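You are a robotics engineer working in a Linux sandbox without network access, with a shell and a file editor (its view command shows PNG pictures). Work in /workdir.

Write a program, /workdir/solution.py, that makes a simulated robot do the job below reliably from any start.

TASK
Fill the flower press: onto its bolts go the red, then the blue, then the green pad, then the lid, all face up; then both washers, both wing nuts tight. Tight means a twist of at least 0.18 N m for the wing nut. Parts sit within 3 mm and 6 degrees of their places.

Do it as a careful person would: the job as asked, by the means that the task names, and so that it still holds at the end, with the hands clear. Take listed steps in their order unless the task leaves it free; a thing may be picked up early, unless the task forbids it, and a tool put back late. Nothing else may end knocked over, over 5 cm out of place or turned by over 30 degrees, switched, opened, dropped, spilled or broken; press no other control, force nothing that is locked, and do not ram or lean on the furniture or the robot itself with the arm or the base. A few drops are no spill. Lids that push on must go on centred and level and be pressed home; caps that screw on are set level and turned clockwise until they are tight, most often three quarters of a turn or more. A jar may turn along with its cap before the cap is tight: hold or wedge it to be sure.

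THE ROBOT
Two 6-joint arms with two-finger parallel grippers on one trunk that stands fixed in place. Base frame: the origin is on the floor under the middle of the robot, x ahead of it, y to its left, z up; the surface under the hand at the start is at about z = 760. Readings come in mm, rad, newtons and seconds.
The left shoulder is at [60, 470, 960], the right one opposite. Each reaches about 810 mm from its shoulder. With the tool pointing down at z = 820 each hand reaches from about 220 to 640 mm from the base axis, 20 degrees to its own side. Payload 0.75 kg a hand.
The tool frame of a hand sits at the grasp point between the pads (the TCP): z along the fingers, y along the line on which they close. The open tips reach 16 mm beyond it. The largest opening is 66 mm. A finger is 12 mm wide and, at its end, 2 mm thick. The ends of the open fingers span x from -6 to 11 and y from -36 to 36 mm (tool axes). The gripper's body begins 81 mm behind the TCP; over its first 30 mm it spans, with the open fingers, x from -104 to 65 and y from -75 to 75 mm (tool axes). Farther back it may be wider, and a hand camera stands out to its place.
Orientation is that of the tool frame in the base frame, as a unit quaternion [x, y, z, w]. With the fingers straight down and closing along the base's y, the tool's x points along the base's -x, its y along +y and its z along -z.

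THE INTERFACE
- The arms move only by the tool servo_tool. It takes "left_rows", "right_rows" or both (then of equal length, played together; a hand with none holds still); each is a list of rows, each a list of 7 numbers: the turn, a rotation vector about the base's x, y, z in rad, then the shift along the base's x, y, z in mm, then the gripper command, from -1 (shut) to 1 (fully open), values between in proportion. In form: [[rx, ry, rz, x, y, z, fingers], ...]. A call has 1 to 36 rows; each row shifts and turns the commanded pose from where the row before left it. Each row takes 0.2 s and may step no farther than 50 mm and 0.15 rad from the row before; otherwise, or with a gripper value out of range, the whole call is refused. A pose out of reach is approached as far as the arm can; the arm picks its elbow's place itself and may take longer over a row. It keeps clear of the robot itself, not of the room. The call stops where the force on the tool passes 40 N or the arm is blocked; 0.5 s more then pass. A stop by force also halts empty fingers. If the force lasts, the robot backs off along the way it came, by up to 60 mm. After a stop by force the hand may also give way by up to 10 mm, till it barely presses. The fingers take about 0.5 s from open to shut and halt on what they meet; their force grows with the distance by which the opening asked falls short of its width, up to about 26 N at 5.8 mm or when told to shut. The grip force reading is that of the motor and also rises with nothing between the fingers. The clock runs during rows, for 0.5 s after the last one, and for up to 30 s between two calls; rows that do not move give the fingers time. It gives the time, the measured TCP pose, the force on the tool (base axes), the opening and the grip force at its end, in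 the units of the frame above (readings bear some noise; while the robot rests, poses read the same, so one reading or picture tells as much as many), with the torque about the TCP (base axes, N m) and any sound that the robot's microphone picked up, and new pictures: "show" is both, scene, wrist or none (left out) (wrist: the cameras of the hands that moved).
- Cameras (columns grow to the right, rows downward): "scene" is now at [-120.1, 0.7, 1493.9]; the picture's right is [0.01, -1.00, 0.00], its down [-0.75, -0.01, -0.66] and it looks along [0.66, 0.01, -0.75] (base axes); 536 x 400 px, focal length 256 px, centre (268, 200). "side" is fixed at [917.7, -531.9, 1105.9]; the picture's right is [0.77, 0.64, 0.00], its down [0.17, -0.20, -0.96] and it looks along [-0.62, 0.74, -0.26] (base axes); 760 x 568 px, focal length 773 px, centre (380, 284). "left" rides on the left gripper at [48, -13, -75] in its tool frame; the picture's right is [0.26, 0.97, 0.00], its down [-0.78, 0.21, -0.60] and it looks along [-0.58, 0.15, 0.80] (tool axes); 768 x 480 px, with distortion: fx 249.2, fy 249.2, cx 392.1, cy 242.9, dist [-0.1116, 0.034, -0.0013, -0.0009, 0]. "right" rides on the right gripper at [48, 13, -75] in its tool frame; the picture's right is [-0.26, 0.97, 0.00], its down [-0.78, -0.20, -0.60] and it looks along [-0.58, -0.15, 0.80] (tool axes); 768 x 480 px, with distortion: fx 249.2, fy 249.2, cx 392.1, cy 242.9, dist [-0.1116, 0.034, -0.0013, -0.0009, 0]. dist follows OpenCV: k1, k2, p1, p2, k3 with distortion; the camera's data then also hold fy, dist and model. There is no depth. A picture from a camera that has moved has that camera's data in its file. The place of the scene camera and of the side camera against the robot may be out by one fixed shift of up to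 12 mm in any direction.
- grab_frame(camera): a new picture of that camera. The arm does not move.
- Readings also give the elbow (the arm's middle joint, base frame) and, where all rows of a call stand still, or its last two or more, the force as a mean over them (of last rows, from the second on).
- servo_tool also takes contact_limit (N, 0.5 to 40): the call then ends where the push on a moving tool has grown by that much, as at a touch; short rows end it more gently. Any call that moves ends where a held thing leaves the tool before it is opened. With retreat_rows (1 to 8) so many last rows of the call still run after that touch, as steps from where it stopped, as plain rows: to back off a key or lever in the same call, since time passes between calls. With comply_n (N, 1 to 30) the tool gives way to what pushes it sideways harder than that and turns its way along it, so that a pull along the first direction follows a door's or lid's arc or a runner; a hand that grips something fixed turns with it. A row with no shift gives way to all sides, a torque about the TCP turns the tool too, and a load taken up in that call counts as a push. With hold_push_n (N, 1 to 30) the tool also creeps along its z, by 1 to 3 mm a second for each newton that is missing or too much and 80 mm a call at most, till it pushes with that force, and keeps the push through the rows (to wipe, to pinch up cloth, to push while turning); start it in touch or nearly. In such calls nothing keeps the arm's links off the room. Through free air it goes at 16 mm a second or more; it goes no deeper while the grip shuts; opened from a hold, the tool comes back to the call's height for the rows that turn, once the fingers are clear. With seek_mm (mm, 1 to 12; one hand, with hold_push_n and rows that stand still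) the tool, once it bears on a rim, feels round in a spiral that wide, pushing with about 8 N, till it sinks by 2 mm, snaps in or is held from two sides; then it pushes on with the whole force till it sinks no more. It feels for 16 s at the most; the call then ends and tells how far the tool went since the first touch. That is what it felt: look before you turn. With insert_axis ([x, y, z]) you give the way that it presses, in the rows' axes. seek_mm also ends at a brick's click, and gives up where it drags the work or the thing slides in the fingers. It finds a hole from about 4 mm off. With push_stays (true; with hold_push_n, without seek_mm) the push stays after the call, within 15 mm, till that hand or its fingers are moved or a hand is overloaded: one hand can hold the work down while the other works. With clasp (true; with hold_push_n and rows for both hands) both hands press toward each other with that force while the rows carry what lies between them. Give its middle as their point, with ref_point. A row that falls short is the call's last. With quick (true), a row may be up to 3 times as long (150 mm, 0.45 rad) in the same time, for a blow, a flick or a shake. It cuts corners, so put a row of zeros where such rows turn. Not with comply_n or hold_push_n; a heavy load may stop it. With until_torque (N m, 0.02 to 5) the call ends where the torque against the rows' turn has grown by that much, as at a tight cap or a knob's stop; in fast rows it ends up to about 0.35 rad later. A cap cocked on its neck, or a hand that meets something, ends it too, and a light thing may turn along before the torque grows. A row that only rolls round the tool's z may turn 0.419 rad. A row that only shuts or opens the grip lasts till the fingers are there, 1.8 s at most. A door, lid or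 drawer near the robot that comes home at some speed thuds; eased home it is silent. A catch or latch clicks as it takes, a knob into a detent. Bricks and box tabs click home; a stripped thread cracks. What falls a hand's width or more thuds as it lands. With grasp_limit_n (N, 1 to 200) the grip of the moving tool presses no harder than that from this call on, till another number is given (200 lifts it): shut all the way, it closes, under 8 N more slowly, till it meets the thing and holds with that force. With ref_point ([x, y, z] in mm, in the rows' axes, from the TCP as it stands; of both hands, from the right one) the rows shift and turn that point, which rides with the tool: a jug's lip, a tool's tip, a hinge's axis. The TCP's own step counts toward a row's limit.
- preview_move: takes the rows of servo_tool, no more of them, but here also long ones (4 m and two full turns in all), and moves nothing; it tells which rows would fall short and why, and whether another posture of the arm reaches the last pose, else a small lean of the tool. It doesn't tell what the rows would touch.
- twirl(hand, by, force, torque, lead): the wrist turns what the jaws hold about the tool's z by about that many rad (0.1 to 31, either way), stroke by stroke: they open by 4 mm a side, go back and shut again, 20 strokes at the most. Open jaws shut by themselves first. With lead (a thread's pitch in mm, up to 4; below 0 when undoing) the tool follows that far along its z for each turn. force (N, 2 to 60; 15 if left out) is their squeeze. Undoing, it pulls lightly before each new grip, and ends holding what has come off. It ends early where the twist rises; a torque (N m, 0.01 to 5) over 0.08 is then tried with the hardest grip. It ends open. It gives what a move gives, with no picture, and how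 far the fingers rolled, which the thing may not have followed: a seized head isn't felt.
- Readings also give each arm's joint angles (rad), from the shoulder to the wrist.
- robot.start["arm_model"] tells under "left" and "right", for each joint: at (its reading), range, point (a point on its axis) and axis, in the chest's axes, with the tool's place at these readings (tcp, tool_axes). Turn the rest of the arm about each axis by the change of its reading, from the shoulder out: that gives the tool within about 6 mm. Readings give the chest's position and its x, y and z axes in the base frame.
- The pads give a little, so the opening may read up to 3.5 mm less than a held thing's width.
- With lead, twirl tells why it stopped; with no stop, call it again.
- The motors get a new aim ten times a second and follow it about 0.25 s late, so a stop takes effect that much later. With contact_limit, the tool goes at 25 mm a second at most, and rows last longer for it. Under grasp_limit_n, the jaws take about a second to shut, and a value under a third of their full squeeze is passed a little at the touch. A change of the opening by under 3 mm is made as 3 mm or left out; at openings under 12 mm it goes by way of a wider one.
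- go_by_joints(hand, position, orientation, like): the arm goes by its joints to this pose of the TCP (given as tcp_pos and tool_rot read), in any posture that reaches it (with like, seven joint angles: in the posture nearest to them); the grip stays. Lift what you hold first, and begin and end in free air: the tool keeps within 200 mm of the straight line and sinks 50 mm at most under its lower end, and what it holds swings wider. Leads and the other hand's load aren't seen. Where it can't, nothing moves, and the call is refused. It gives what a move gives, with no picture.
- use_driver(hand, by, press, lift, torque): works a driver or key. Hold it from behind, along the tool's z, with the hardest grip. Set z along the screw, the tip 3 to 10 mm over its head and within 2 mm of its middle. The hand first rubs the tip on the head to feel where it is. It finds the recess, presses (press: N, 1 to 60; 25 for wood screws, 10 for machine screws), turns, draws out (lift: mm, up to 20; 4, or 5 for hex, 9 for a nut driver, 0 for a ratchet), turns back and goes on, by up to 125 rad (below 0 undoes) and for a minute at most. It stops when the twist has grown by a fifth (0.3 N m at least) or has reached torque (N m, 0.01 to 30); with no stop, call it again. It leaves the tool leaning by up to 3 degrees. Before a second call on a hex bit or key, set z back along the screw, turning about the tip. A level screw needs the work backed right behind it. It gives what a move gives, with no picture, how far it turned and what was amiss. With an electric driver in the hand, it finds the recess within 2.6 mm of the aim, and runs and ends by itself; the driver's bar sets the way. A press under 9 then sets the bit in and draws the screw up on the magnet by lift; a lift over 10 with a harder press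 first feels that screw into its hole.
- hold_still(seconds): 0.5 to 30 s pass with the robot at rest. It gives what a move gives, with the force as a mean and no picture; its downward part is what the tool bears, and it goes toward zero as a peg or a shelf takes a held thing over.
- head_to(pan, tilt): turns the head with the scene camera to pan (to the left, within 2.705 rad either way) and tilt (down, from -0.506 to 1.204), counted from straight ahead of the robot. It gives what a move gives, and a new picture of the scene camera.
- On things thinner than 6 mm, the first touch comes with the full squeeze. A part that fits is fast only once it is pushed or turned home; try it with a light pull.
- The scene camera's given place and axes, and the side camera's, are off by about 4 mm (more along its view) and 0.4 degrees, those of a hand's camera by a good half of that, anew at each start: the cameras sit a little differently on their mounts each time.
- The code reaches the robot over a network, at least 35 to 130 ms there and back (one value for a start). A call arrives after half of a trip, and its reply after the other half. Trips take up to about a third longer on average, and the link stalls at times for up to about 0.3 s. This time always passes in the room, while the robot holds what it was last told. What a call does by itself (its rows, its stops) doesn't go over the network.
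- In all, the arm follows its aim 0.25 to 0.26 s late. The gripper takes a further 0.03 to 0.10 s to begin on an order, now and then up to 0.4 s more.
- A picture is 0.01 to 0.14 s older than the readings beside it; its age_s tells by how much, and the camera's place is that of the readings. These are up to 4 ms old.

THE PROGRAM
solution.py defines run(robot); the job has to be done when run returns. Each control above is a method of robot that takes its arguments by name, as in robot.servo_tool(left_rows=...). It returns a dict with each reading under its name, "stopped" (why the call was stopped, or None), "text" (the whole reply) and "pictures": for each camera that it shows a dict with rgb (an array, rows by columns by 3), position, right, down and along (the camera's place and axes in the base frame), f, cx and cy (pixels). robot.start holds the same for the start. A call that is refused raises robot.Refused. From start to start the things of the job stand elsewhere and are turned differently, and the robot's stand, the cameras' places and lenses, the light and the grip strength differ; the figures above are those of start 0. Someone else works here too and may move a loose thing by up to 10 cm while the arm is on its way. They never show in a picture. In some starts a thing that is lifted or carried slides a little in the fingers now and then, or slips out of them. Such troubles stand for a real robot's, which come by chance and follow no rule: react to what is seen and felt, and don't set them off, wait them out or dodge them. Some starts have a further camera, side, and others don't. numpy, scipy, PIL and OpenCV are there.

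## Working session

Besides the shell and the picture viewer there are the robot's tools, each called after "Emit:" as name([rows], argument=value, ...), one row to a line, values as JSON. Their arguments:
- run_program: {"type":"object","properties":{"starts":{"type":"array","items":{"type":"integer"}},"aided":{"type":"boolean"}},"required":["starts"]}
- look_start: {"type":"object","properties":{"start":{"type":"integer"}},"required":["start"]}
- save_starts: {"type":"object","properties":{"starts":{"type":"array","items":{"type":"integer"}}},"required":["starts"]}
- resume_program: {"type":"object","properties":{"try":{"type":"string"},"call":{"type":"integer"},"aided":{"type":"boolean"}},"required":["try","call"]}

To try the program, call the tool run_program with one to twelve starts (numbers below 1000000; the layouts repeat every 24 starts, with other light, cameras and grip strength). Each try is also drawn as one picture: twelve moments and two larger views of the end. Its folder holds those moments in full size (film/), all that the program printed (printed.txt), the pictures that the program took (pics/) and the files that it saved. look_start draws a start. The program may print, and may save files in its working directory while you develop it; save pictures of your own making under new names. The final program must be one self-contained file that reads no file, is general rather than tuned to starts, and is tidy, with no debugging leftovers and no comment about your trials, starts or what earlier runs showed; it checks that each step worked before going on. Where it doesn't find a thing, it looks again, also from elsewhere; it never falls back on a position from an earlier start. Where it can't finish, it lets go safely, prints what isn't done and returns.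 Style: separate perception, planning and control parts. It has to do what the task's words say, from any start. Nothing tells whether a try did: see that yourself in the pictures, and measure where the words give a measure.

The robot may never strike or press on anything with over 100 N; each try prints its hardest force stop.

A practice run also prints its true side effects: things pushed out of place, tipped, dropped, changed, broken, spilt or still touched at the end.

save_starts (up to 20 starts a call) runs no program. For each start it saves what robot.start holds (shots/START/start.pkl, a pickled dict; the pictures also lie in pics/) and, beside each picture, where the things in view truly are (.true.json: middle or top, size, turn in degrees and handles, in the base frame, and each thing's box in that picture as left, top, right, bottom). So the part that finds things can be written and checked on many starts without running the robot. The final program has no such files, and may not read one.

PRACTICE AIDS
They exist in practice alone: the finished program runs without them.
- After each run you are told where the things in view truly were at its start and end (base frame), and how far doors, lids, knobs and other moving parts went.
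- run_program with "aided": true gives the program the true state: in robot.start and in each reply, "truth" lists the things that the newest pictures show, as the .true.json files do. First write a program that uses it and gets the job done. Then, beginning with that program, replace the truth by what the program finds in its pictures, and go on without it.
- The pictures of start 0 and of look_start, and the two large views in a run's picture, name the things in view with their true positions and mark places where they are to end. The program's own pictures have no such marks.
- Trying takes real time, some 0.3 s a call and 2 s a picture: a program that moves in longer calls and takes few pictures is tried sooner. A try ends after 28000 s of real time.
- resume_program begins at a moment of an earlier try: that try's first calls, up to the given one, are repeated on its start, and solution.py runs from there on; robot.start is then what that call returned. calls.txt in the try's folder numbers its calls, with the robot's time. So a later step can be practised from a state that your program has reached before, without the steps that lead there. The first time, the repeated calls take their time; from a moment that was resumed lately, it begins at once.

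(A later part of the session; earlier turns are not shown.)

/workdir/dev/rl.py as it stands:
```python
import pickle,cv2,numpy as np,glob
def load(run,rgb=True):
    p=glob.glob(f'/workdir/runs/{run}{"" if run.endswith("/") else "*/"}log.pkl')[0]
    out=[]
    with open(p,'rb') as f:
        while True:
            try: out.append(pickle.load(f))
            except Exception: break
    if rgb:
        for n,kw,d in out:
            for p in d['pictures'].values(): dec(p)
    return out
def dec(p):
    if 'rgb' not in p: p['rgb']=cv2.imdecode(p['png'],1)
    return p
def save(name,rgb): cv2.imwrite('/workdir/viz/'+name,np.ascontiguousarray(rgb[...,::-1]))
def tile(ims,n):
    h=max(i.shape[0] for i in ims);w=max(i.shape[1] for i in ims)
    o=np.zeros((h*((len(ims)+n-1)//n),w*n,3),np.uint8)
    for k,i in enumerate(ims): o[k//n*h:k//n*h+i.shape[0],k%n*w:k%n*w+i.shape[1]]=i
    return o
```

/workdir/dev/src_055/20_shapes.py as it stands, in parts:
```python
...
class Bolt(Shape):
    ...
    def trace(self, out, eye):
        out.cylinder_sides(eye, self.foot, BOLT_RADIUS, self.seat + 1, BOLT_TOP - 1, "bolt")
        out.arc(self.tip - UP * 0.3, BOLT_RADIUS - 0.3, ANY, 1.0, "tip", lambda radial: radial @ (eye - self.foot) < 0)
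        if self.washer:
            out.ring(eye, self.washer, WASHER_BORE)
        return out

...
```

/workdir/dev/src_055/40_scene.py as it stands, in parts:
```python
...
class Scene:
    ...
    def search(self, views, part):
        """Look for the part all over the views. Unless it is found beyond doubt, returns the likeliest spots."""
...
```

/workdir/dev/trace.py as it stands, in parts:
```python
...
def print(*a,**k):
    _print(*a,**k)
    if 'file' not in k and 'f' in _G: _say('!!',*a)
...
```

View /workdir/runs/056_start240/film.png

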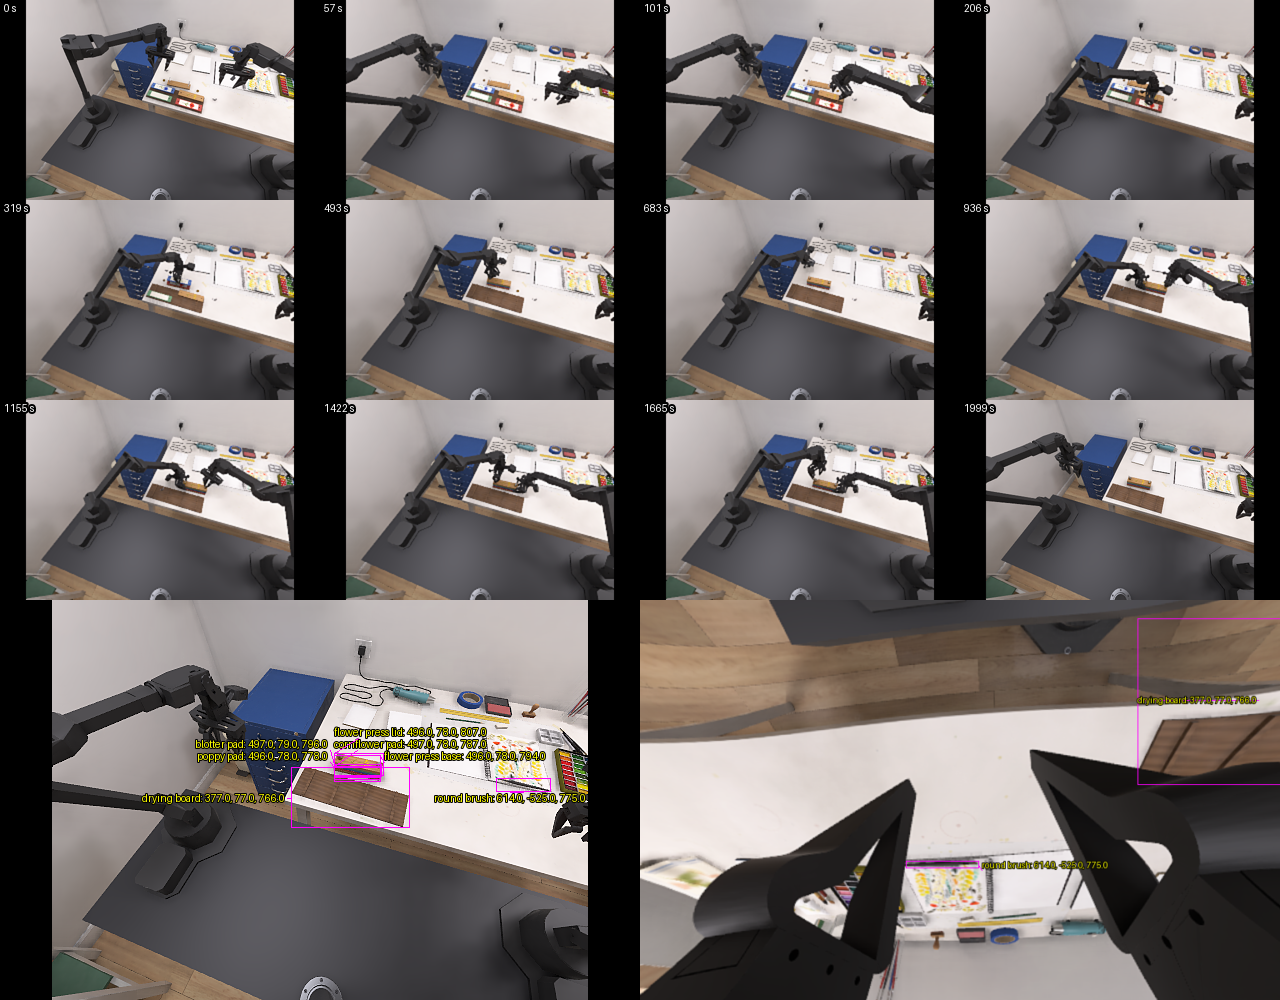

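View /workdir/viz/a.png

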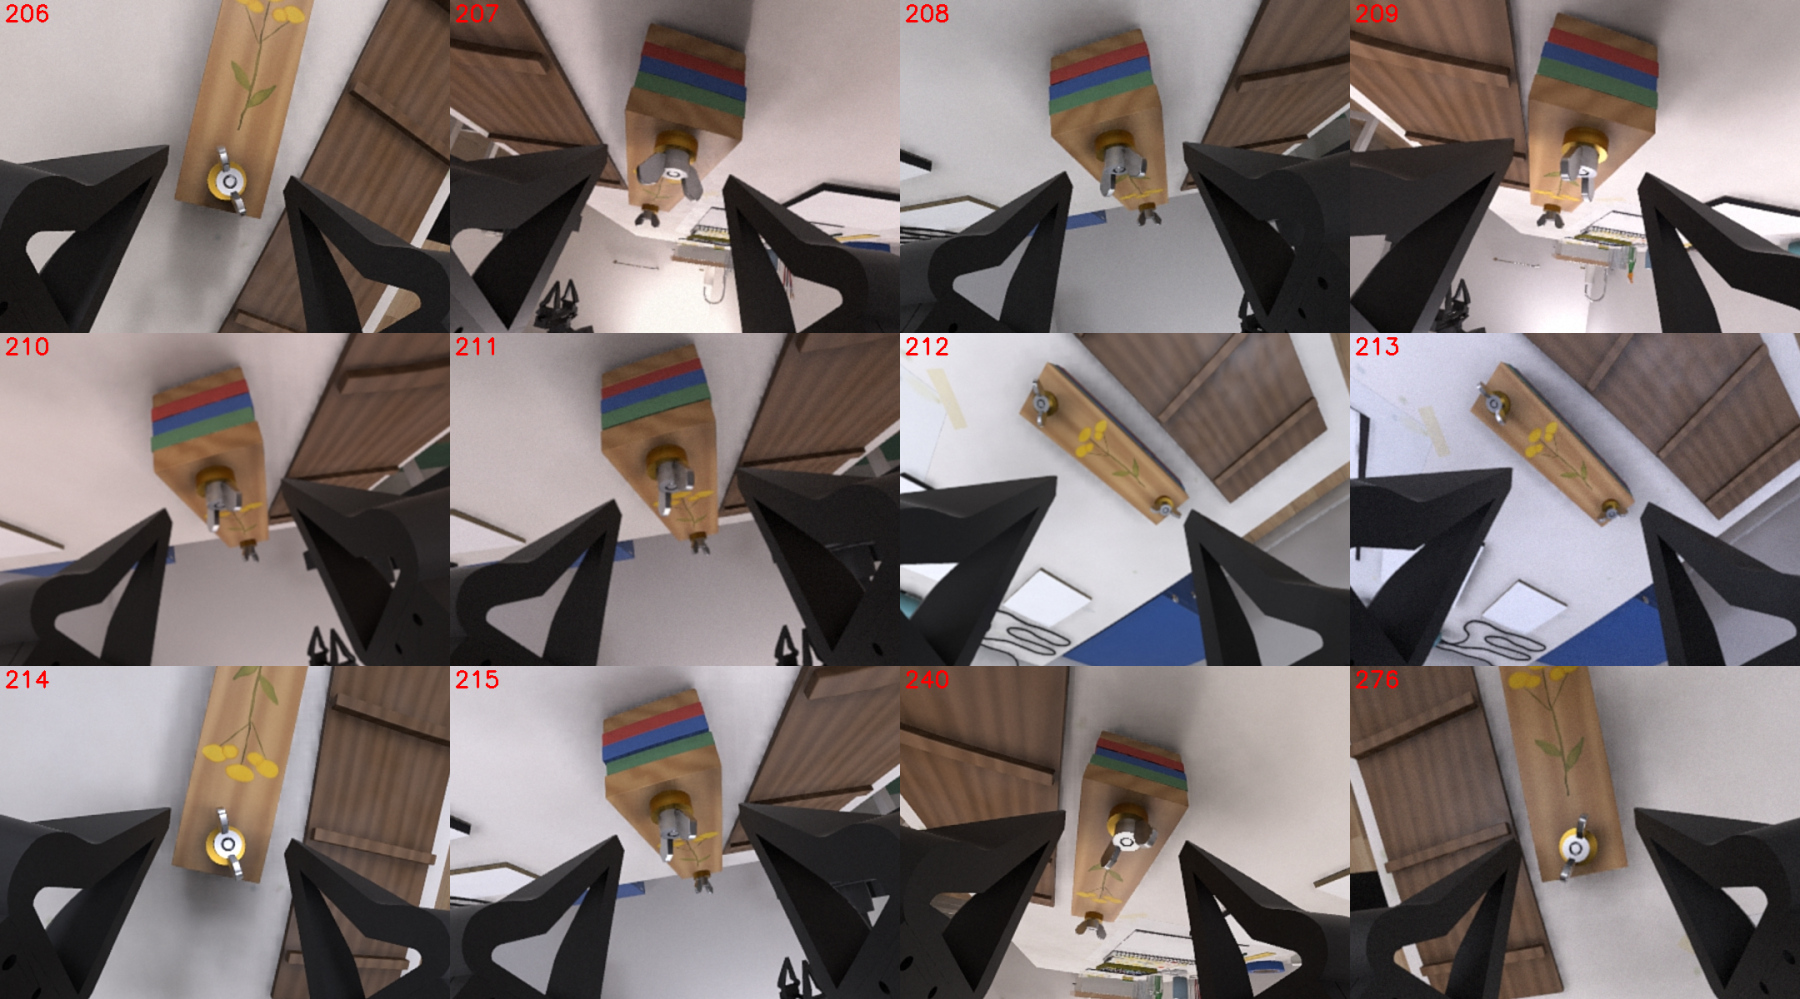

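```bash
cd /workdir && cat dev/mm.py; ls runs/056_start240/pics | grep png | tail -90 | tr '\n' ' '; grep -n grab_frame runs/056_start240/calls.txt | tail -70 | awk '{printf "%s@%s ", $1,$2}'
```

```text
"mm.py RUNDIR from to [step]: montage of whole wrist pictures"
import sys,glob,cv2,numpy as np,re,json
a,b=int(sys.argv[2]),int(sys.argv[3]); ims=[]
fs=sorted(glob.glob('runs/%s/pics/*.png'%sys.argv[1]),key=lambda f:int(re.search(r'/(\d+)_[a-z]+\.png',f)[1]))
fs=[f for f in fs if a<=int(re.search(r'/(\d+)_[a-z]+\.png',f)[1])<=b][::int(sys.argv[4]) if len(sys.argv)>4 else 1]
for f in fs:
    j=json.load(open(f[:-3]+'json'))
    im=cv2.resize(cv2.imread(f)[20:380,150:630],(360,270),interpolation=cv2.INTER_AREA); cv2.putText(im,f.split('/')[-1][:-7]+' %.0f %.0f %.0f'%tuple(j['position']),(5,18),0,.55,(0,0,255),2); ims.append(im)
while len(ims)%5: ims.append(ims[0]*0)
cv2.imwrite('viz/a.png',np.vstack([np.hstack(ims[i:i+5]) for i in range(0,len(ims),5)]))
314_right.png 317_right.png 327_right.png 343_right.png 353_right.png 356_right.png 361_right.png 368_left.png 371_left.png 374_left.png 380_left.png 384_left.png 387_left.png 392_left.png 395_left.png 413_left.png 416_left.png 420_left.png 425_left.png 428_left.png 445_left.png 448_left.png 451_left.png 458_right.png 461_right.png 476_right.png 479_right.png 483_right.png 489_left.png 492_left.png 506_right.png 509_right.png 518_right.png 521_right.png 526_right.png 537_right.png 548_right.png 561_right.png 569_right.png 582_right.png 591_right.png 601_right.png 611_right.png 624_right.png 639_right.png 655_right.png 668_right.png 686_left.png 692_right.png 695_right.png 711_left.png 714_left.png 723_left.png 726_left.png 740_left.png 750_left.png 759_left.png 767_left.png 776_left.png 784_left.png 793_left.png 803_left.png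 811_left.png 819_left.png 828_left.png 843_left.png 861_left.png 877_left.png 892_right.png 897_left.png 900_left.png 903_left.png 908_right.png 911_right.png 920_left.png 924_left.png 936_right.png 941_left.png 944_left.png 947_left.png 952_right.png 955_right.png 965_left.png 969_left.png 979_right.png 984_left.png 987_left.png 990_left.png 995_right.png 998_right.png 477:477@928.2 487:487@951.7 498:498@973.4 510:510@996.6 518:518@1014.1 531:531@1039.3 539:539@1057.3 549:549@1078.2 558:558@1097.3 571:571@1123.4 586:586@1145.8 601:601@1168.0 614:614@1188.7 631:631@1217.1 637:637@1231.4 640:640@1234.4 656:656@1271.9 659:659@1274.8 667:667@1292.1 670:670@1296.6 684:684@1316.3 694:694@1341.2 702:702@1357.1 710:710@1374.6 719:719@1394.2 727:727@1411.7 735:735@1429.2 745:745@1450.7 753:753@1468.8 761:761@1486.9 769:769@1504.4 784:784@1529.1 802:802@1557.2 817:817@1580.6 832:832@1605.8 837:837@1616.6 840:840@1622.0 843:843@1627.5 848:848@1648.5 851:851@1651.6 859:859@1667.4 863:863@1673.0 875:875@1693.6 880:880@1704.6 883:883@1710.1 886:886@1715.5 891:891@1735.4 894:894@1738.5 903:903@1755.8 907:907@1761.4 917:917@1778.7 922:922@1790.0 925:925@1795.5 928:928@1801.1 933:933@1820.1 936:936@1823.0 945:945@1839.9 949:949@1845.5 962:962@1866.9 967:967@1878.2 970:970@1883.8 973:973@1889.2 978:978@1908.5 981:981@1911.6 991:991@1930.3 995:995@1935.5 1006:1006@1954.7 1012:1012@1970.4 1015:1015@1973.3 1027:1027@1994.0 
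```

```bash
cd /workdir && ls runs/056_start240/pics | grep png | sort -n | tail -14 | tr '\n' ' '; python3 dev/mm.py 056_start240 810 1100; sed -n '800,880p' runs/056_start240/calls.txt | tr '\n' ';'; cat dev/probe.py dev/probe2.py | head -60
```

```text
1007_left.png 1011_left.png 1025_right.png 1030_left.png 1033_left.png 1036_left.png 1041_right.png 1044_right.png 1054_left.png 1058_left.png 1070_right.png 1076_left.png 1079_left.png 1091_left.png 800 1555.9 s servo_tool;801 1557.1 s hold_still;802 1557.2 s grab_frame;803 1559.0 s servo_tool;804 1561.2 s servo_tool;805 1562.4 s servo_tool;806 1563.6 s servo_tool;807 1564.8 s servo_tool;808 1566.0 s servo_tool;809 1567.2 s servo_tool;810 1568.3 s servo_tool;811 1569.7 s servo_tool;812 1570.9 s servo_tool;813 1571.7 s servo_tool;814 1573.3 s servo_tool;815 1579.4 s servo_tool;816 1580.5 s hold_still;817 1580.6 s grab_frame;818 1583.2 s servo_tool;819 1584.6 s servo_tool;820 1586.0 s servo_tool;821 1588.5 s servo_tool;822 1589.7 s servo_tool;823 1590.8 s servo_tool;824 1592.0 s servo_tool;825 1593.8 s servo_tool;826 1595.2 s servo_tool;827 1598.0 s servo_tool;828 1599.3 s servo_tool;829 1601.5 s servo_tool;830 1604.7 s servo_tool;831 1605.7 s hold_still;832 1605.8 s grab_frame;833 1611.5 s servo_tool;834 1613.8 s servo_tool;835 1615.4 s servo_tool;836 1616.5 s hold_still;837 1616.6 s grab_frame;838 1620.8 s servo_tool;839 1621.9 s hold_still;840 1622.0 s grab_frame;841 1626.3 s servo_tool;842 1627.4 s hold_still;843 1627.5 s grab_frame;844 1640.0 s servo_tool;845 1645.7 s servo_tool;846 1647.3 s servo_tool;847 1648.4 s hold_still;848 1648.5 s grab_frame;849 1650.5 s servo_tool;850 1651.5 s hold_still;851 1651.6 s grab_frame;852 1653.2 s servo_tool;853 1655.0 s servo_tool;854 1657.2 s servo_tool;855 1659.1 s servo_tool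;856 1664.6 s servo_tool;857 1666.2 s servo_tool;858 1667.3 s hold_still;859 1667.4 s grab_frame;860 1670.4 s servo_tool;861 1671.8 s servo_tool;862 1672.9 s hold_still;863 1673.0 s grab_frame;864 1674.5 s servo_tool;865 1675.9 s servo_tool;866 1678.5 s servo_tool;867 1679.8 s servo_tool;868 1681.7 s servo_tool;869 1683.1 s servo_tool;870 1685.9 s servo_tool;871 1687.3 s servo_tool;872 1689.5 s servo_tool;873 1692.5 s servo_tool;874 1693.5 s hold_still;875 1693.6 s grab_frame;876 1699.2 s servo_tool;877 1702.0 s servo_tool;878 1703.4 s servo_tool;879 1704.5 s hold_still;880 1704.6 s grab_frame;def run(robot):
    s = robot.start
    print({k: s[k] for k in ("clock", "left_tcp_pos", "left_force", "left_opening") if k in s})
    robot.grab_frame(camera="scene")
def run(robot):
    s = robot.start
    print({k: s[k] for k in ("clock", "left_tcp_pos", "left_tool_rot", "left_force", "left_wrist_torque", "left_opening") if k in s})
    r = robot.grab_frame(camera="left")
    for t in r.get("truth") or []:
        if any(w in str(t.get("name")) for w in ("base", "cornflower")): print(t)
```

View /workdir/viz/a.png

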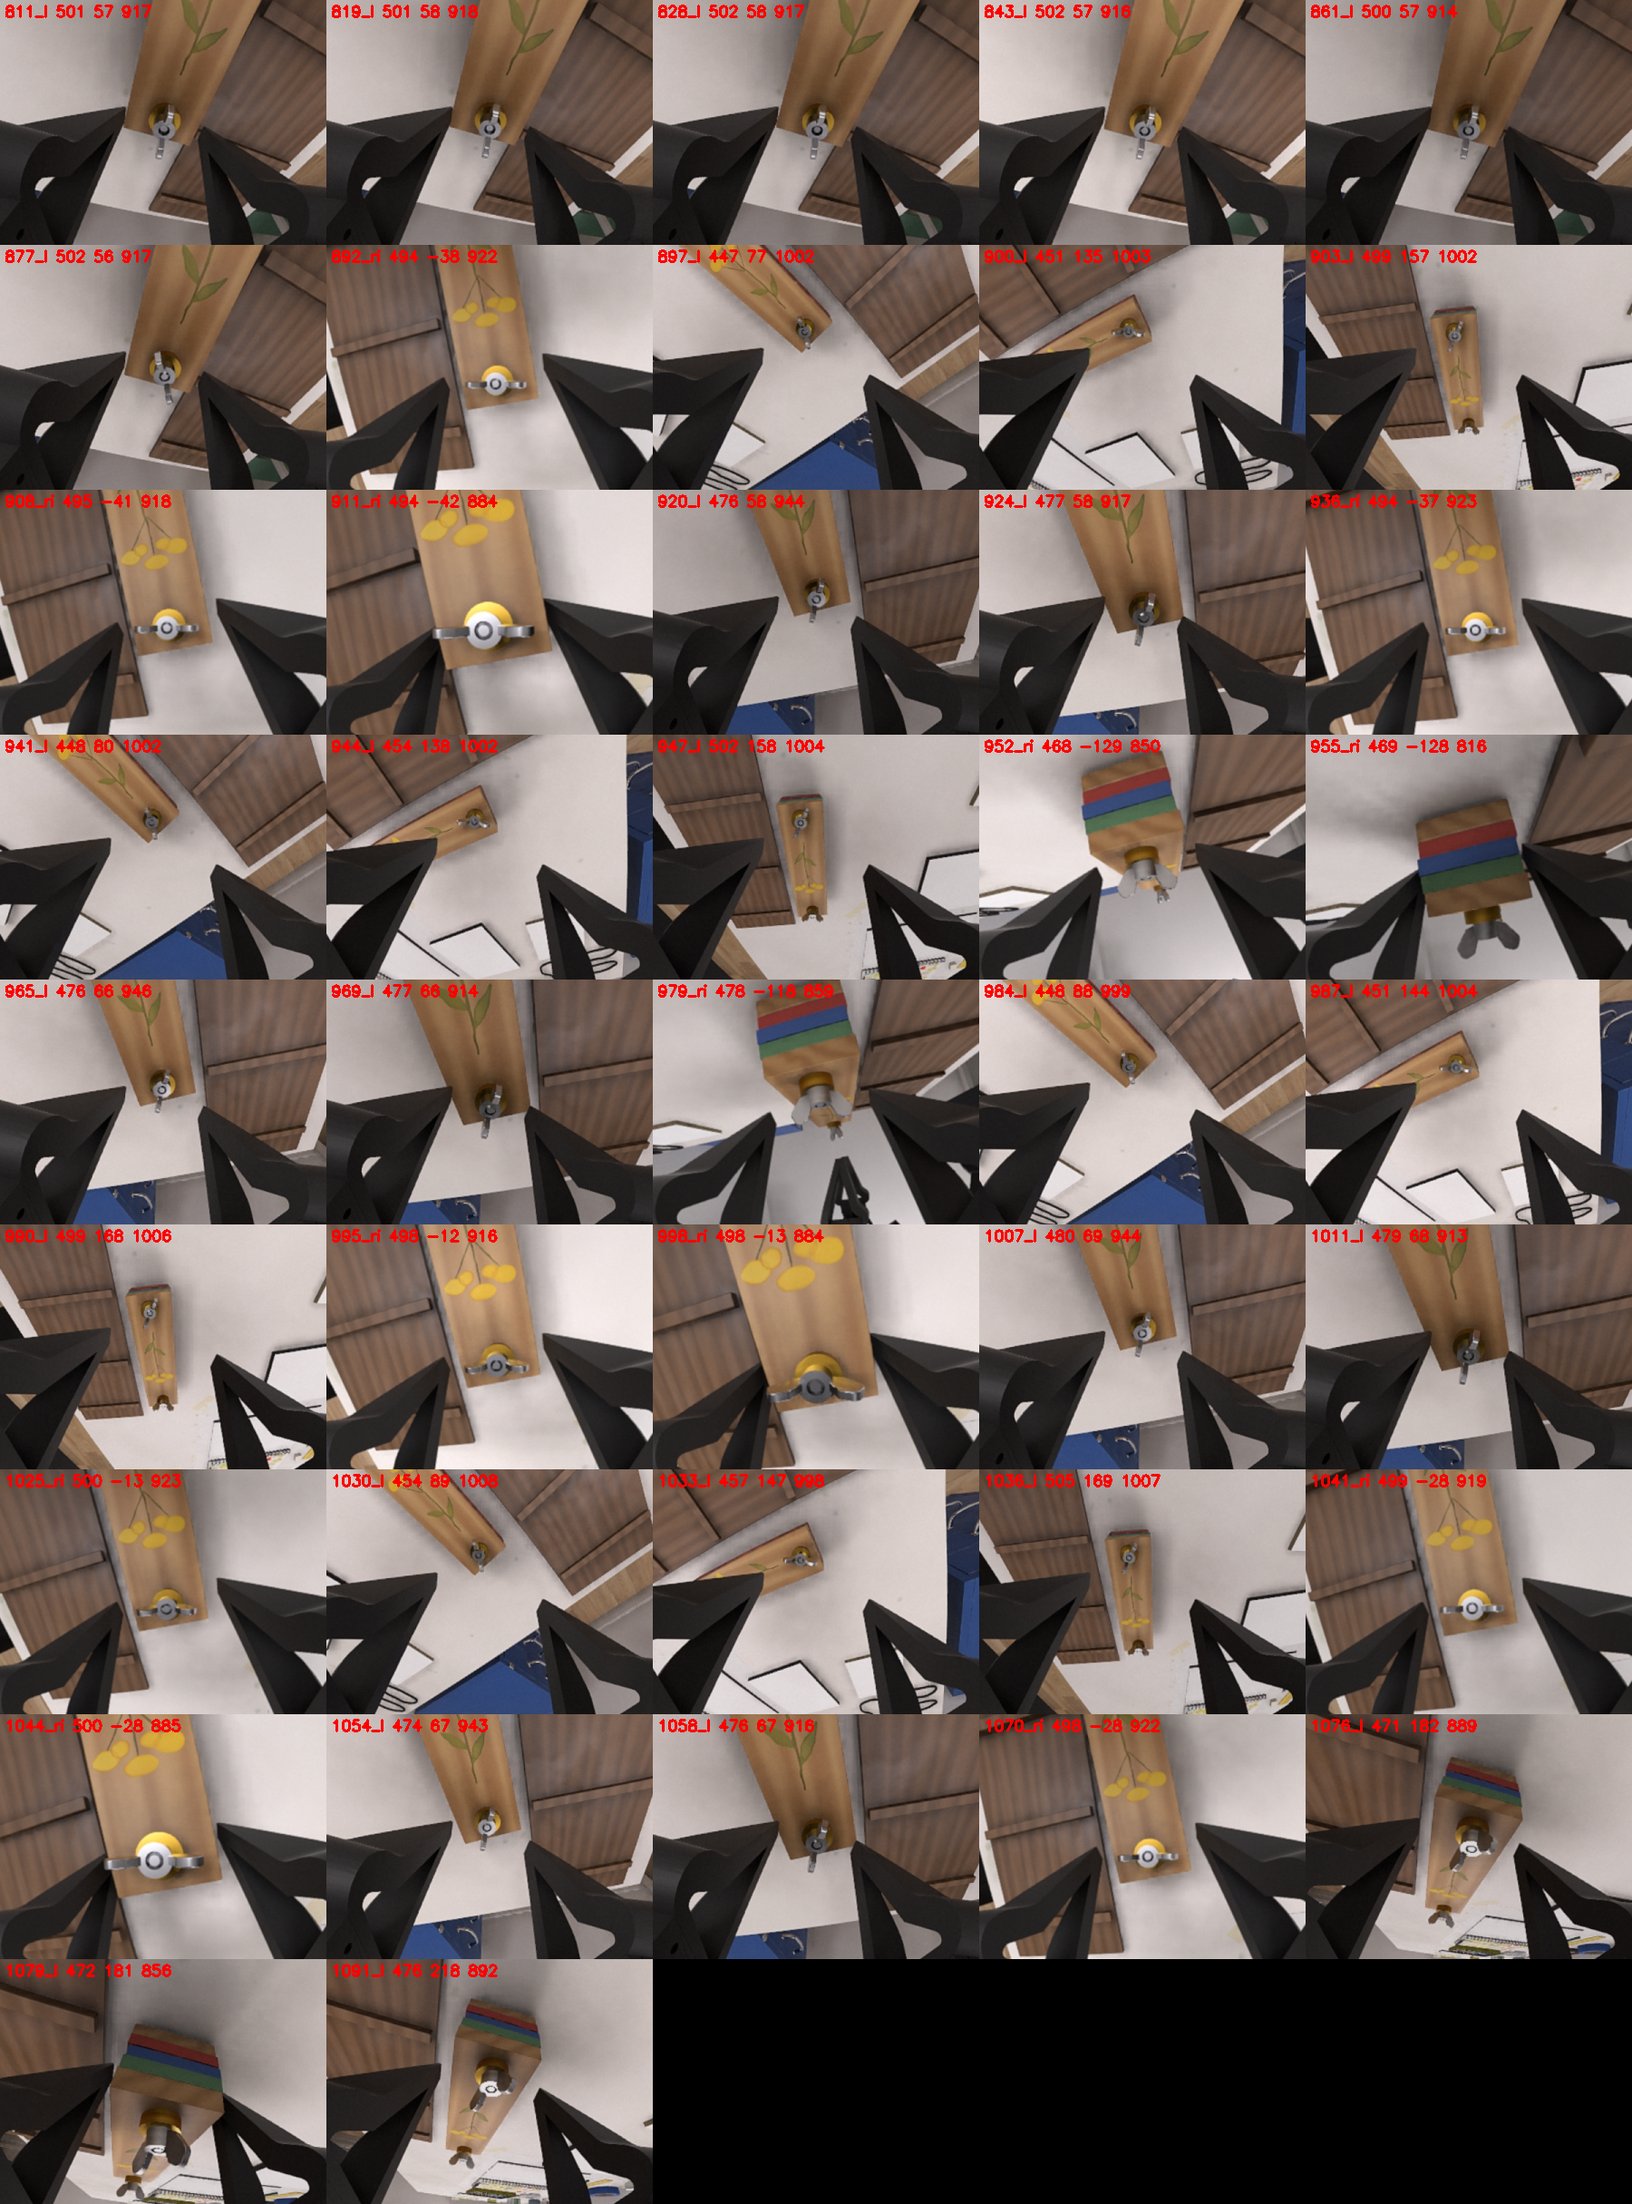

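```bash
cd /workdir && cat > solution.py <<'E'
import numpy as np
def run(robot):
    def show(r): print("%.1f open %.1f grip %.1f torque %s q6 %.3f F %s" % (r["clock"], r["left_opening"], r["left_gripper_force"], r["left_wrist_torque"], r["left_joint angles"][6], r["left_force"]), r.get("stopped"))
    show(robot.start)
    for i in range(12):
        show(robot.servo_tool(left_rows=[[0,0,-0.07,0,0,0,-1]]))
        if i in (0,4,8): robot.grab_frame(camera="left")
E
grep -n "class Nut" -A32 src/20_shapes.py
```

```text
300:class Nut(Shape):
301-    """The wings spread along x."""
302-
303-    colour, size, height = "steel", 2 * WING[WING_TIP, 0], HUB_HEIGHT
304-    middle, waist, width = UP * 8.0, UP * WING[WING_TIP, 1], 2 * HUB_RADIUS
305-    face = np.array([(x * side, 0, z) for side in (-1, 1) for x, z in ((2, 4), (8, 6), (11, 10), (13, 14))], float)
306-    least_support, fair_support, sure_support = 0.33, 0.4, 0.48
307-    solids = [Cylinder(UP * 0, HUB_RADIUS, HUB_HEIGHT)] + [
308-        Prism(np.insert(WING * [side, 1], 1, -WING_THICKNESS / 2, 1), Y_AXIS * WING_THICKNESS) for side in (-1, 1)]
309-
310-    def outline(self, eye):
311-        out = Outline()
312-        out.ring(eye, self.solids[0], HUB_BORE)
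313-        for wing in self.solids[1:]:
314-            out.prism(eye, wing, 1.5, 1.0, "wing")
315-        out.done()
316-        return out.select(~self.hides(eye, out.point))
317-
318-    def rests(self):
319-        """It stands, lies on its hub with level wings or one wing down, or leans on both wings."""
320-        lying = np.array([(90, 0), (90, -15), (90, 15), (119, 0)]) * DEG
321-        return ([self.resting(yaw) for yaw in np.arange(0, 180, 7.5) * DEG]
322-                + [self.resting(yaw, *angles) for yaw in np.arange(0, 360, 10) * DEG for angles in lying])
323-
324-    def freedom(self, T):
325-        if T[2, 2] > 0.7:
326-            return spread(3, 0.15, 0.005, 0.1)
327-        roll = np.append(np.zeros(3), 0.15 * T[:3, 2])
328-        return spread(3, 0.3, 0.02, 0.1) + np.outer(roll, roll)
329-
330-
331-class Rack(Shape):
332-    """The drying board. Slabs lie on its battens at the `places`; the `bays` between them have room for small parts."""
```

Emit:
resume_program(try="056_start240", call=866)

```text
start 240: the program ran to its end; ended at 1688 s after 15 calls; force stops 0; side effects: press base is still touched; press poppy is still touched; press nut is still touched; picture: runs/057_start240/film.png
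truly, at the start (base frame, mm): flower press base middle [499.0, 78.0, 794.0], turned -88.0 degrees; poppy pad middle [334.0, -28.0, 777.0], turned -92.0 degrees; cornflower pad middle [419.0, 183.0, 777.0], turned -92.0 degrees; blotter pad middle [341.0, 186.0, 777.0], turned -92.0 degrees; flower press lid middle [412.0, -31.0, 779.0], turned -92.0 degrees; thick washer middle [511.0, 203.0, 763.0], turned 162.0 degrees; thick washer middle [487.0, -73.0, 763.0], turned 23.0 degrees; wing nut middle [626.0, 215.0, 766.0], turned 102.0 degrees; wing nut middle [445.0, -202.0, 766.0], turned 110.0 degrees; drying board middle [377.0, 77.0, 766.0], turned -92.0 degrees
truly, at the end (base frame, mm): flower press base middle [488.0, 35.0, 798.0], turned -93.0 degrees; poppy pad middle [488.0, 37.0, 782.0], turned -93.0 degrees; cornflower pad middle [489.0, 35.0, 791.0], turned 87.0 degrees; blotter pad middle [488.0, 36.0, 800.0], turned 88.0 degrees; flower press lid middle [488.0, 35.0, 810.0], turned -92.0 degrees; thick washer middle [491.0, 108.0, 823.0], turned -157.0 degrees; thick washer middle [485.0, -39.0, 817.0], turned -9.0 degrees; wing nut middle [491.0, 108.0, 835.0], turned -122.0 degrees; wing nut middle [485.0, -40.0, 829.0], turned 168.0 degrees; drying board middle [377.0, 77.0, 766.0], turned -92.0 degrees; large paper block middle [805.0, -65.0, 765.0], turned -87.0 degrees; sketch block middle [825.0, 140.0, 764.0], turned -95.0 degrees; sketchbook cover middle [749.0, -290.0, 762.0], turned to 180.0 degrees (shut 0.0, open 180.0)
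truly, parts that move: sketchbook cover turns from 0 (shut) to 180 (open) degrees: 180 at the start, 180 to 180 on the way, 180 at the end; painted page turns from 0 (shut) to 180 (open) degrees: -0 at the start, -0 to -0 on the way, -0 at the end; top art cabinet drawer slides from 0 (shut) to 415 (open) mm: 0 at the start, 0 to 0 on the way, 0 at the end
1678.5 open 11.9 grip 27.6 torque [-0.09, -0.04, 0.04] q6 1.766 F [1.5, -0.8, 0.1] None
1679.2 open 11.9 grip 28.1 torque [-0.07, -0.19, 0.06] q6 1.702 F [-2.0, 0.9, -0.3] None
1680.1 open 11.9 grip 28.2 torque [0.11, 0.08, 0.02] q6 1.627 F [3.2, -1.5, 2.5] None
1680.9 open 11.6 grip 27.3 torque [-0.08, -0.2, 0.03] q6 1.553 F [-2.7, 1.5, 0.0] None
1681.7 open 11.6 grip 26.2 torque [0.06, -0.01, 0.01] q6 1.480 F [1.8, -0.9, -0.2] None
1682.5 open 11.2 grip 26.0 torque [-0.09, -0.12, 0.07] q6 1.412 F [-0.6, 0.7, 0.7] None
1683.4 open 11.2 grip 25.6 torque [-0.07, -0.13, 0.08] q6 1.340 F [-3.1, 2.9, -3.6] None
1684.2 open 11.6 grip 26.7 torque [0.0, -0.05, 0.2] q6 1.276 F [-3.0, 2.7, -4.1] None
1685.1 open 11.6 grip 27.1 torque [0.07, -0.06, 0.31] q6 1.206 F [-2.5, 1.9, -4.3] None
1685.9 open 12.2 grip 27.9 torque [0.22, -0.2, 0.6] q6 1.150 F [-3.5, 2.4, -4.6] None
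1686.9 open 12.5 grip 28.4 torque [0.41, -0.2, 0.98] q6 1.108 F [-1.2, 0.1, -5.0] None
1687.7 open 13.9 grip 27.8 torque [0.11, -0.29, 1.12] q6 1.045 F [-2.2, 2.0, -3.4] None
1688.4 open 15.5 grip 27.3 torque [0.08, -0.23, 1.25] q6 0.983 F [-2.6, 1.3, -4.3] None
```

```bash
cd /workdir && cp dev/solution_056.py solution.py && cat /tmp/l.py; cat dev/logwrap.py; grep -n "_turn" dev/trace.py; grep -h "_turn" runs/055_start200/trace.txt | tail -8
```

```text
import sys; sys.path.insert(0,'/workdir/dev')
from rl import *
run,a,b,side=sys.argv[1],int(sys.argv[2]),int(sys.argv[3]),sys.argv[4]
L=load(run+'/',False)
for i in range(a,b+1):
    n,k,d=L[i]
    if n=='grab_frame': continue
    r=np.array(k.get(side+'_rows',[[0]*7])); print(i,n[:5],len(r),r[:,:6].sum(0).round(2).tolist(),d[side+'_tcp_pos'],d[side+'_force'],d[side+'_wrist_torque'],d[side+'_opening'],[d[side+'_joint angles'][j] for j in (0,1,3,4,5,6)],d.get('stopped') or '')

import pickle as _pk, cv2 as _cv
class _Log:
    def __init__(s, robot):
        s._r=robot; s.Refused=robot.Refused; s.start=robot.start; s._f=open('log.pkl','wb'); s.n=0; s.truth=robot.start.get('truth')
        s._put('start',{},robot.start)
    def _put(s,name,kw,r):
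        d=dict(r); d['text']=d.get('text','')[:260]
        if 'truth' in r: s.truth=r['truth']
        d['pictures']={c:{**{k:v for k,v in p.items() if k!='rgb'},'png':_cv.imencode('.png',p['rgb'],[_cv.IMWRITE_PNG_COMPRESSION,1])[1]} for c,p in r.get('pictures',{}).items()}
        _pk.dump((name,kw,d),s._f); s._f.flush(); s.n+=1
    def __getattr__(s,name):
        f=getattr(s._r,name)
        def g(**kw):
            try: r=f(**kw)
            except s.Refused as e: s._put(name,kw,{'refused':str(e)}); raise
            s._put(name,kw,r); return r
        return g
39:_tr(Hands,'_turn',None,lambda s,r,a,t,hub,*k:'%s wrist %.0f tq %.2f twist %.2f open %.1f z %.1f hub %.1f'%(r,a.wrist/DEG,a.torque[2],a.twist,a.opening,(a.tool@a.load.hold)[2,3],hub[2]))
 753  1515 _turn -> False wrist -44 tq 0.05 twist 0.04 open 11.7 z 823.1 hub 823.2
 762  1536 _turn -> False wrist -45 tq 0.07 twist -0.02 open 11.7 z 824.1 hub 822.7
 772  1556 _turn -> False wrist -45 tq 0.05 twist 0.04 open 11.7 z 822.0 hub 822.2
 780  1576 _turn -> False wrist -44 tq 0.07 twist 0.06 open 11.7 z 820.9 hub 821.7
 794  1598 _turn -> False wrist -43 tq 0.07 twist 0.03 open 11.7 z 820.6 hub 821.2
 808  1620 _turn -> False wrist -40 tq 0.08 twist 0.09 open 11.3 z 820.4 hub 820.6
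 866  1750 _turn -> False wrist -45 tq 0.05 twist 0.06 open 11.7 z 818.6 hub 820.3
 880  1774 _turn -> True wrist -28 tq 0.34 twist 0.29 open 11.5 z 821.4 hub 820.2
```

```bash
cd /workdir && cat > /tmp/t.py <<'E'
import glob,re,numpy as np
rows=[]
for f in sorted(glob.glob('runs/0[345][0-9]_start*/trace.txt')):
    if int(f[5:8])<38: continue
    for l in open(f):
        m=re.search(r'_turn -> (True|False) wrist (\S+) tq (\S+) twist (\S+) open (\S+) z (\S+) hub (\S+)',l)
        if m: rows.append((f[5:17],m[1]=='True',*map(float,m.groups()[1:])))
        elif '_turn' in l and 'turn_nut' not in l and 'return' not in l: print(f[5:17],l.strip()[:150])
T=np.array([r[2:] for r in rows if r[1]]); F=np.array([r[2:] for r in rows if not r[1]])
np.set_printoptions(precision=2,suppress=True,linewidth=150)
p=[0,5,25,50,75,90,97,100]
print(len(T),len(F))
for n,i in (('tq',1),('twist',2),('open',3),('hub',5)): print(n,np.percentile(T[:,i],p),np.percentile(F[:,i],p))
print(T[T[:,1]<0.4])
E
python3 /tmp/t.py
```

```text
76 916
tq [0.34 0.34 0.36 0.39 0.41 0.44 0.47 0.61] [-0.03  0.    0.03  0.04  0.06  0.08  0.21  0.38]
twist [0.17 0.24 0.29 0.33 0.36 0.38 0.41 0.51] [-0.08  0.01  0.05  0.08  0.12  0.16  0.2   0.32]
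open [11.3 11.4 11.5 11.6 11.8 12.  12.2 12.4] [11.  11.2 11.7 11.8 11.9 12.  12.  12.2]
hub [819.8  819.9  819.9  820.   820.   820.1  820.18 820.8 ] [819.9 820.2 821.4 823.  824.5 825.1 826.4 827.4]
[[-43.     0.34   0.29  11.8  821.7  820.  ]
 [-23.     0.37   0.27  12.   822.   819.9 ]
 [-43.     0.35   0.2   11.8  822.   820.  ]
 [-41.     0.38   0.33  11.5  818.6  819.9 ]
 [ 98.     0.35   0.26  11.8  819.1  820.  ]
 [-24.     0.38   0.27  11.6  819.8  820.  ]
 [-18.     0.37   0.33  11.5  819.4  819.9 ]
 [-23.     0.34   0.26  11.6  819.3  820.1 ]
 [-42.     0.39   0.36  11.6  820.3  820.  ]
 [-23.     0.38   0.34  11.6  820.   820.  ]
 [-27.     0.37   0.35  11.3  819.6  819.9 ]
 [-41.     0.36   0.25  11.5  820.8  819.9 ]
 [-42.     0.39   0.36  11.7  819.8  820.  ]
 [-20.     0.36   0.31  11.7  820.   819.9 ]
 [-42.     0.34   0.29  11.7  820.2  820.1 ]
 [-14.     0.36   0.32  11.5  819.1  820.  ]
 [-12.     0.36   0.34  11.6  819.3  819.9 ]
 [-41.     0.38   0.38  11.4  820.8  820.  ]
 [-42.     0.37   0.29  11.7  819.6  820.1 ]
 [-17.     0.37   0.31  11.4  822.3  820.  ]
 [-39.     0.36   0.36  11.4  820.5  820.  ]
 [-40.     0.36   0.32  11.5  821.6  819.9 ]
 [-27.     0.34   0.36  11.5  820.6  820.  ]
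 [-14.     0.36   0.26  11.4  820.2  820.  ]
 [-43.     0.37   0.36  11.6  820.3  820.1 ]
 [-14.     0.36   0.24  11.7  820.3  819.9 ]
 [-24.     0.34   0.35  11.3  820.1  819.9 ]
 [-35.     0.39   0.34  12.   820.9  820.1 ]
 [-43.     0.38   0.37  11.4  820.4  820.  ]
 [-26.     0.36   0.3   11.5  819.5  820.  ]
 [-17.     0.37   0.37  11.6  821.1  820.  ]
 [-43.     0.34   0.17  11.6  820.3  820.1 ]
 [-42.     0.38   0.37  11.9  820.4  820.  ]
 [-21.     0.39   0.43  11.6  818.8  820.  ]
 [-42.     0.36   0.31  11.6  820.   820.  ]
 [-14.     0.34   0.34  11.5  821.5  820.  ]
 [-27.     0.39   0.22  11.5  820.4  819.9 ]
 [-17.     0.37   0.24  11.7  821.2  820.  ]
 [-27.     0.39   0.36  11.5  819.7  819.9 ]
 [-28.     0.34   0.29  11.5  821.4  820.2 ]
 [-14.     0.36   0.36  11.6  819.8  820.8 ]
 [-18.     0.34   0.23  11.5  820.1  820.  ]
 [-41.     0.39   0.31  11.5  819.5  820.  ]
 [-28.     0.36   0.35  11.5  819.7  820.  ]]
```

```bash
cd /workdir && cat > solution.py <<'E'
import numpy as np
def run(robot):
    def show(r):
        t = robot.grab_frame(camera="left").get("truth") or []
        nut = [x for x in t if "wing nut" in str(x.get("name"))]
        base = [x for x in t if "lid" in str(x.get("name"))]
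        print("open %.1f grip %.1f torque %s q6 %.0f Fz %s" % (r["left_opening"], r["left_gripper_force"], r["left_wrist_torque"], np.degrees(r["left_joint angles"][6]), r["left_force"][2]), r.get("stopped"),
              [[v for k, v in x.items() if k in ("middle", "turn", "turn_deg", "yaw", "turned")] for x in nut + base])
        return nut
    print(show(robot.start)[:1])
    for i in range(34):
        r = robot.servo_tool(left_rows=[[0,0,-0.14,0,0,-1.0*(i==0),-1]])
        if i > 9: show(r)
        if r["left_opening"] > 15: break
E
```

```text
(no output)
```

Emit:
resume_program(try="056_start240", call=804, aided=true)

```text
start 240: the program ran to its end; ended at 1591 s after 57 calls; force stops 0; side effects: press base is still touched; press poppy is still touched; press nut is still touched; picture: runs/058_start240/film.png
truly, at the start (base frame, mm): flower press base middle [499.0, 78.0, 794.0], turned -88.0 degrees; poppy pad middle [334.0, -28.0, 777.0], turned -92.0 degrees; cornflower pad middle [419.0, 183.0, 777.0], turned -92.0 degrees; blotter pad middle [341.0, 186.0, 777.0], turned -92.0 degrees; flower press lid middle [412.0, -31.0, 779.0], turned -92.0 degrees; thick washer middle [511.0, 203.0, 763.0], turned 162.0 degrees; thick washer middle [487.0, -73.0, 763.0], turned 23.0 degrees; wing nut middle [626.0, 215.0, 766.0], turned 102.0 degrees; wing nut middle [445.0, -202.0, 766.0], turned 110.0 degrees; drying board middle [377.0, 77.0, 766.0], turned -92.0 degrees
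truly, at the end (base frame, mm): flower press base middle [487.0, 34.0, 795.0], turned -91.0 degrees; poppy pad middle [487.0, 34.0, 778.0], turned -92.0 degrees; cornflower pad middle [488.0, 34.0, 787.0], turned 89.0 degrees; blotter pad middle [488.0, 35.0, 796.0], turned 89.0 degrees; flower press lid middle [487.0, 34.0, 807.0], turned -91.0 degrees; thick washer middle [489.0, 108.0, 816.0], turned -156.0 degrees; thick washer middle [486.0, -39.0, 816.0], turned -8.0 degrees; wing nut middle [489.0, 108.0, 829.0], turned -121.0 degrees; wing nut middle [486.0, -40.0, 829.0], turned 169.0 degrees; drying board middle [377.0, 77.0, 766.0], turned -92.0 degrees; large paper block middle [805.0, -65.0, 765.0], turned -87.0 degrees; sketch block middle [825.0, 140.0, 764.0], turned -95.0 degrees; sketchbook cover middle [749.0, -290.0, 762.0], turned to 180.0 degrees (shut 0.0, open 180.0)
truly, parts that move: sketchbook cover turns from 0 (shut) to 180 (open) degrees: 180 at the start, 180 to 180 on the way, 180 at the end; painted page turns from 0 (shut) to 180 (open) degrees: -0 at the start, -0 to -0 on the way, -0 at the end; top art cabinet drawer slides from 0 (shut) to 415 (open) mm: 0 at the start, 0 to 0 on the way, 0 at the end
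open 11.9 grip 26.8 torque [0.11, 0.15, 0.0] q6 138 Fz 2.3 None [[96.0], [171.0], [-89.0]]
[{'name': 'wing nut', 'centre': [486.0, 104.0, 829.0], 'size': [34.0, 13.0, 18.0], 'yaw': 96.0, 'tilt': 0, 'foot_top_z': [820.0, 838.0]}]
open 11.6 grip 24.7 torque [-0.04, -0.13, 0.15] q6 49 Fz -3.3 None [[34.0], [172.0], [-88.0]]
open 11.6 grip 25.8 torque [-0.07, -0.1, 0.15] q6 41 Fz -3.5 None [[26.0], [172.0], [-88.0]]
open 11.6 grip 26.0 torque [0.01, -0.13, 0.16] q6 33 Fz -3.8 None [[19.0], [172.0], [-88.0]]
open 11.6 grip 25.1 torque [0.02, -0.1, 0.19] q6 25 Fz -3.7 None [[11.0], [172.0], [-88.0]]
open 11.6 grip 25.9 torque [-0.04, -0.21, 0.16] q6 17 Fz -3.7 None [[3.0], [172.0], [-88.0]]
open 11.6 grip 25.9 torque [-0.08, -0.06, 0.17] q6 9 Fz -3.5 None [[-4.0], [172.0], [-88.0]]
open 11.6 grip 25.7 torque [-0.15, -0.13, 0.17] q6 1 Fz -3.9 None [[-11.0], [172.0], [-88.0]]
open 11.6 grip 26.3 torque [-0.13, -0.08, 0.23] q6 -6 Fz -4.0 None [[-19.0], [172.0], [-89.0]]
open 11.6 grip 26.1 torque [-0.09, -0.11, 0.2] q6 -14 Fz -4.8 None [[-26.0], [171.0], [-89.0]]
open 11.6 grip 26.4 torque [0.0, 0.05, 0.26] q6 -21 Fz -2.4 None [[-33.0], [171.0], [-89.0]]
open 11.6 grip 26.7 torque [-0.01, 0.04, 0.26] q6 -30 Fz -1.8 None [[-41.0], [171.0], [-89.0]]
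open 11.6 grip 26.1 torque [-0.11, 0.02, 0.24] q6 -37 Fz -0.2 None [[-49.0], [171.0], [-89.0]]
open 11.9 grip 26.5 torque [-0.14, -0.1, 0.28] q6 -45 Fz -4.2 None [[-56.0], [171.0], [-89.0]]
open 11.9 grip 26.4 torque [0.04, 0.02, 0.24] q6 -52 Fz -1.8 None [[-64.0], [171.0], [-90.0]]
open 11.9 grip 26.5 torque [-0.01, -0.03, 0.3] q6 -60 Fz -3.5 None [[-72.0], [171.0], [-90.0]]
open 11.9 grip 26.9 torque [-0.03, 0.05, 0.33] q6 -68 Fz -1.5 None [[-80.0], [170.0], [-90.0]]
open 12.2 grip 27.1 torque [0.18, 0.05, 0.43] q6 -76 Fz 5.5 None [[-86.0], [170.0], [-90.0]]
open 12.2 grip 27.8 torque [0.21, -0.02, 0.47] q6 -83 Fz 6.3 None [[-93.0], [170.0], [-90.0]]
open 12.2 grip 28.1 torque [0.14, -0.05, 0.54] q6 -91 Fz 5.8 None [[-101.0], [170.0], [-90.0]]
open 12.2 grip 27.9 torque [0.15, -0.07, 0.54] q6 -98 Fz 3.8 None [[-108.0], [170.0], [-90.0]]
open 12.2 grip 27.4 torque [0.17, -0.02, 0.53] q6 -107 Fz 5.8 None [[-116.0], [170.0], [-90.0]]
open 12.9 grip 28.2 torque [0.05, -0.04, 0.99] q6 -113 Fz 3.5 None [[-121.0], [169.0], [-91.0]]
open 15.8 grip 27.7 torque [0.13, -0.02, 1.29] q6 -120 Fz 5.5 None [[-121.0], [169.0], [-91.0]]
```

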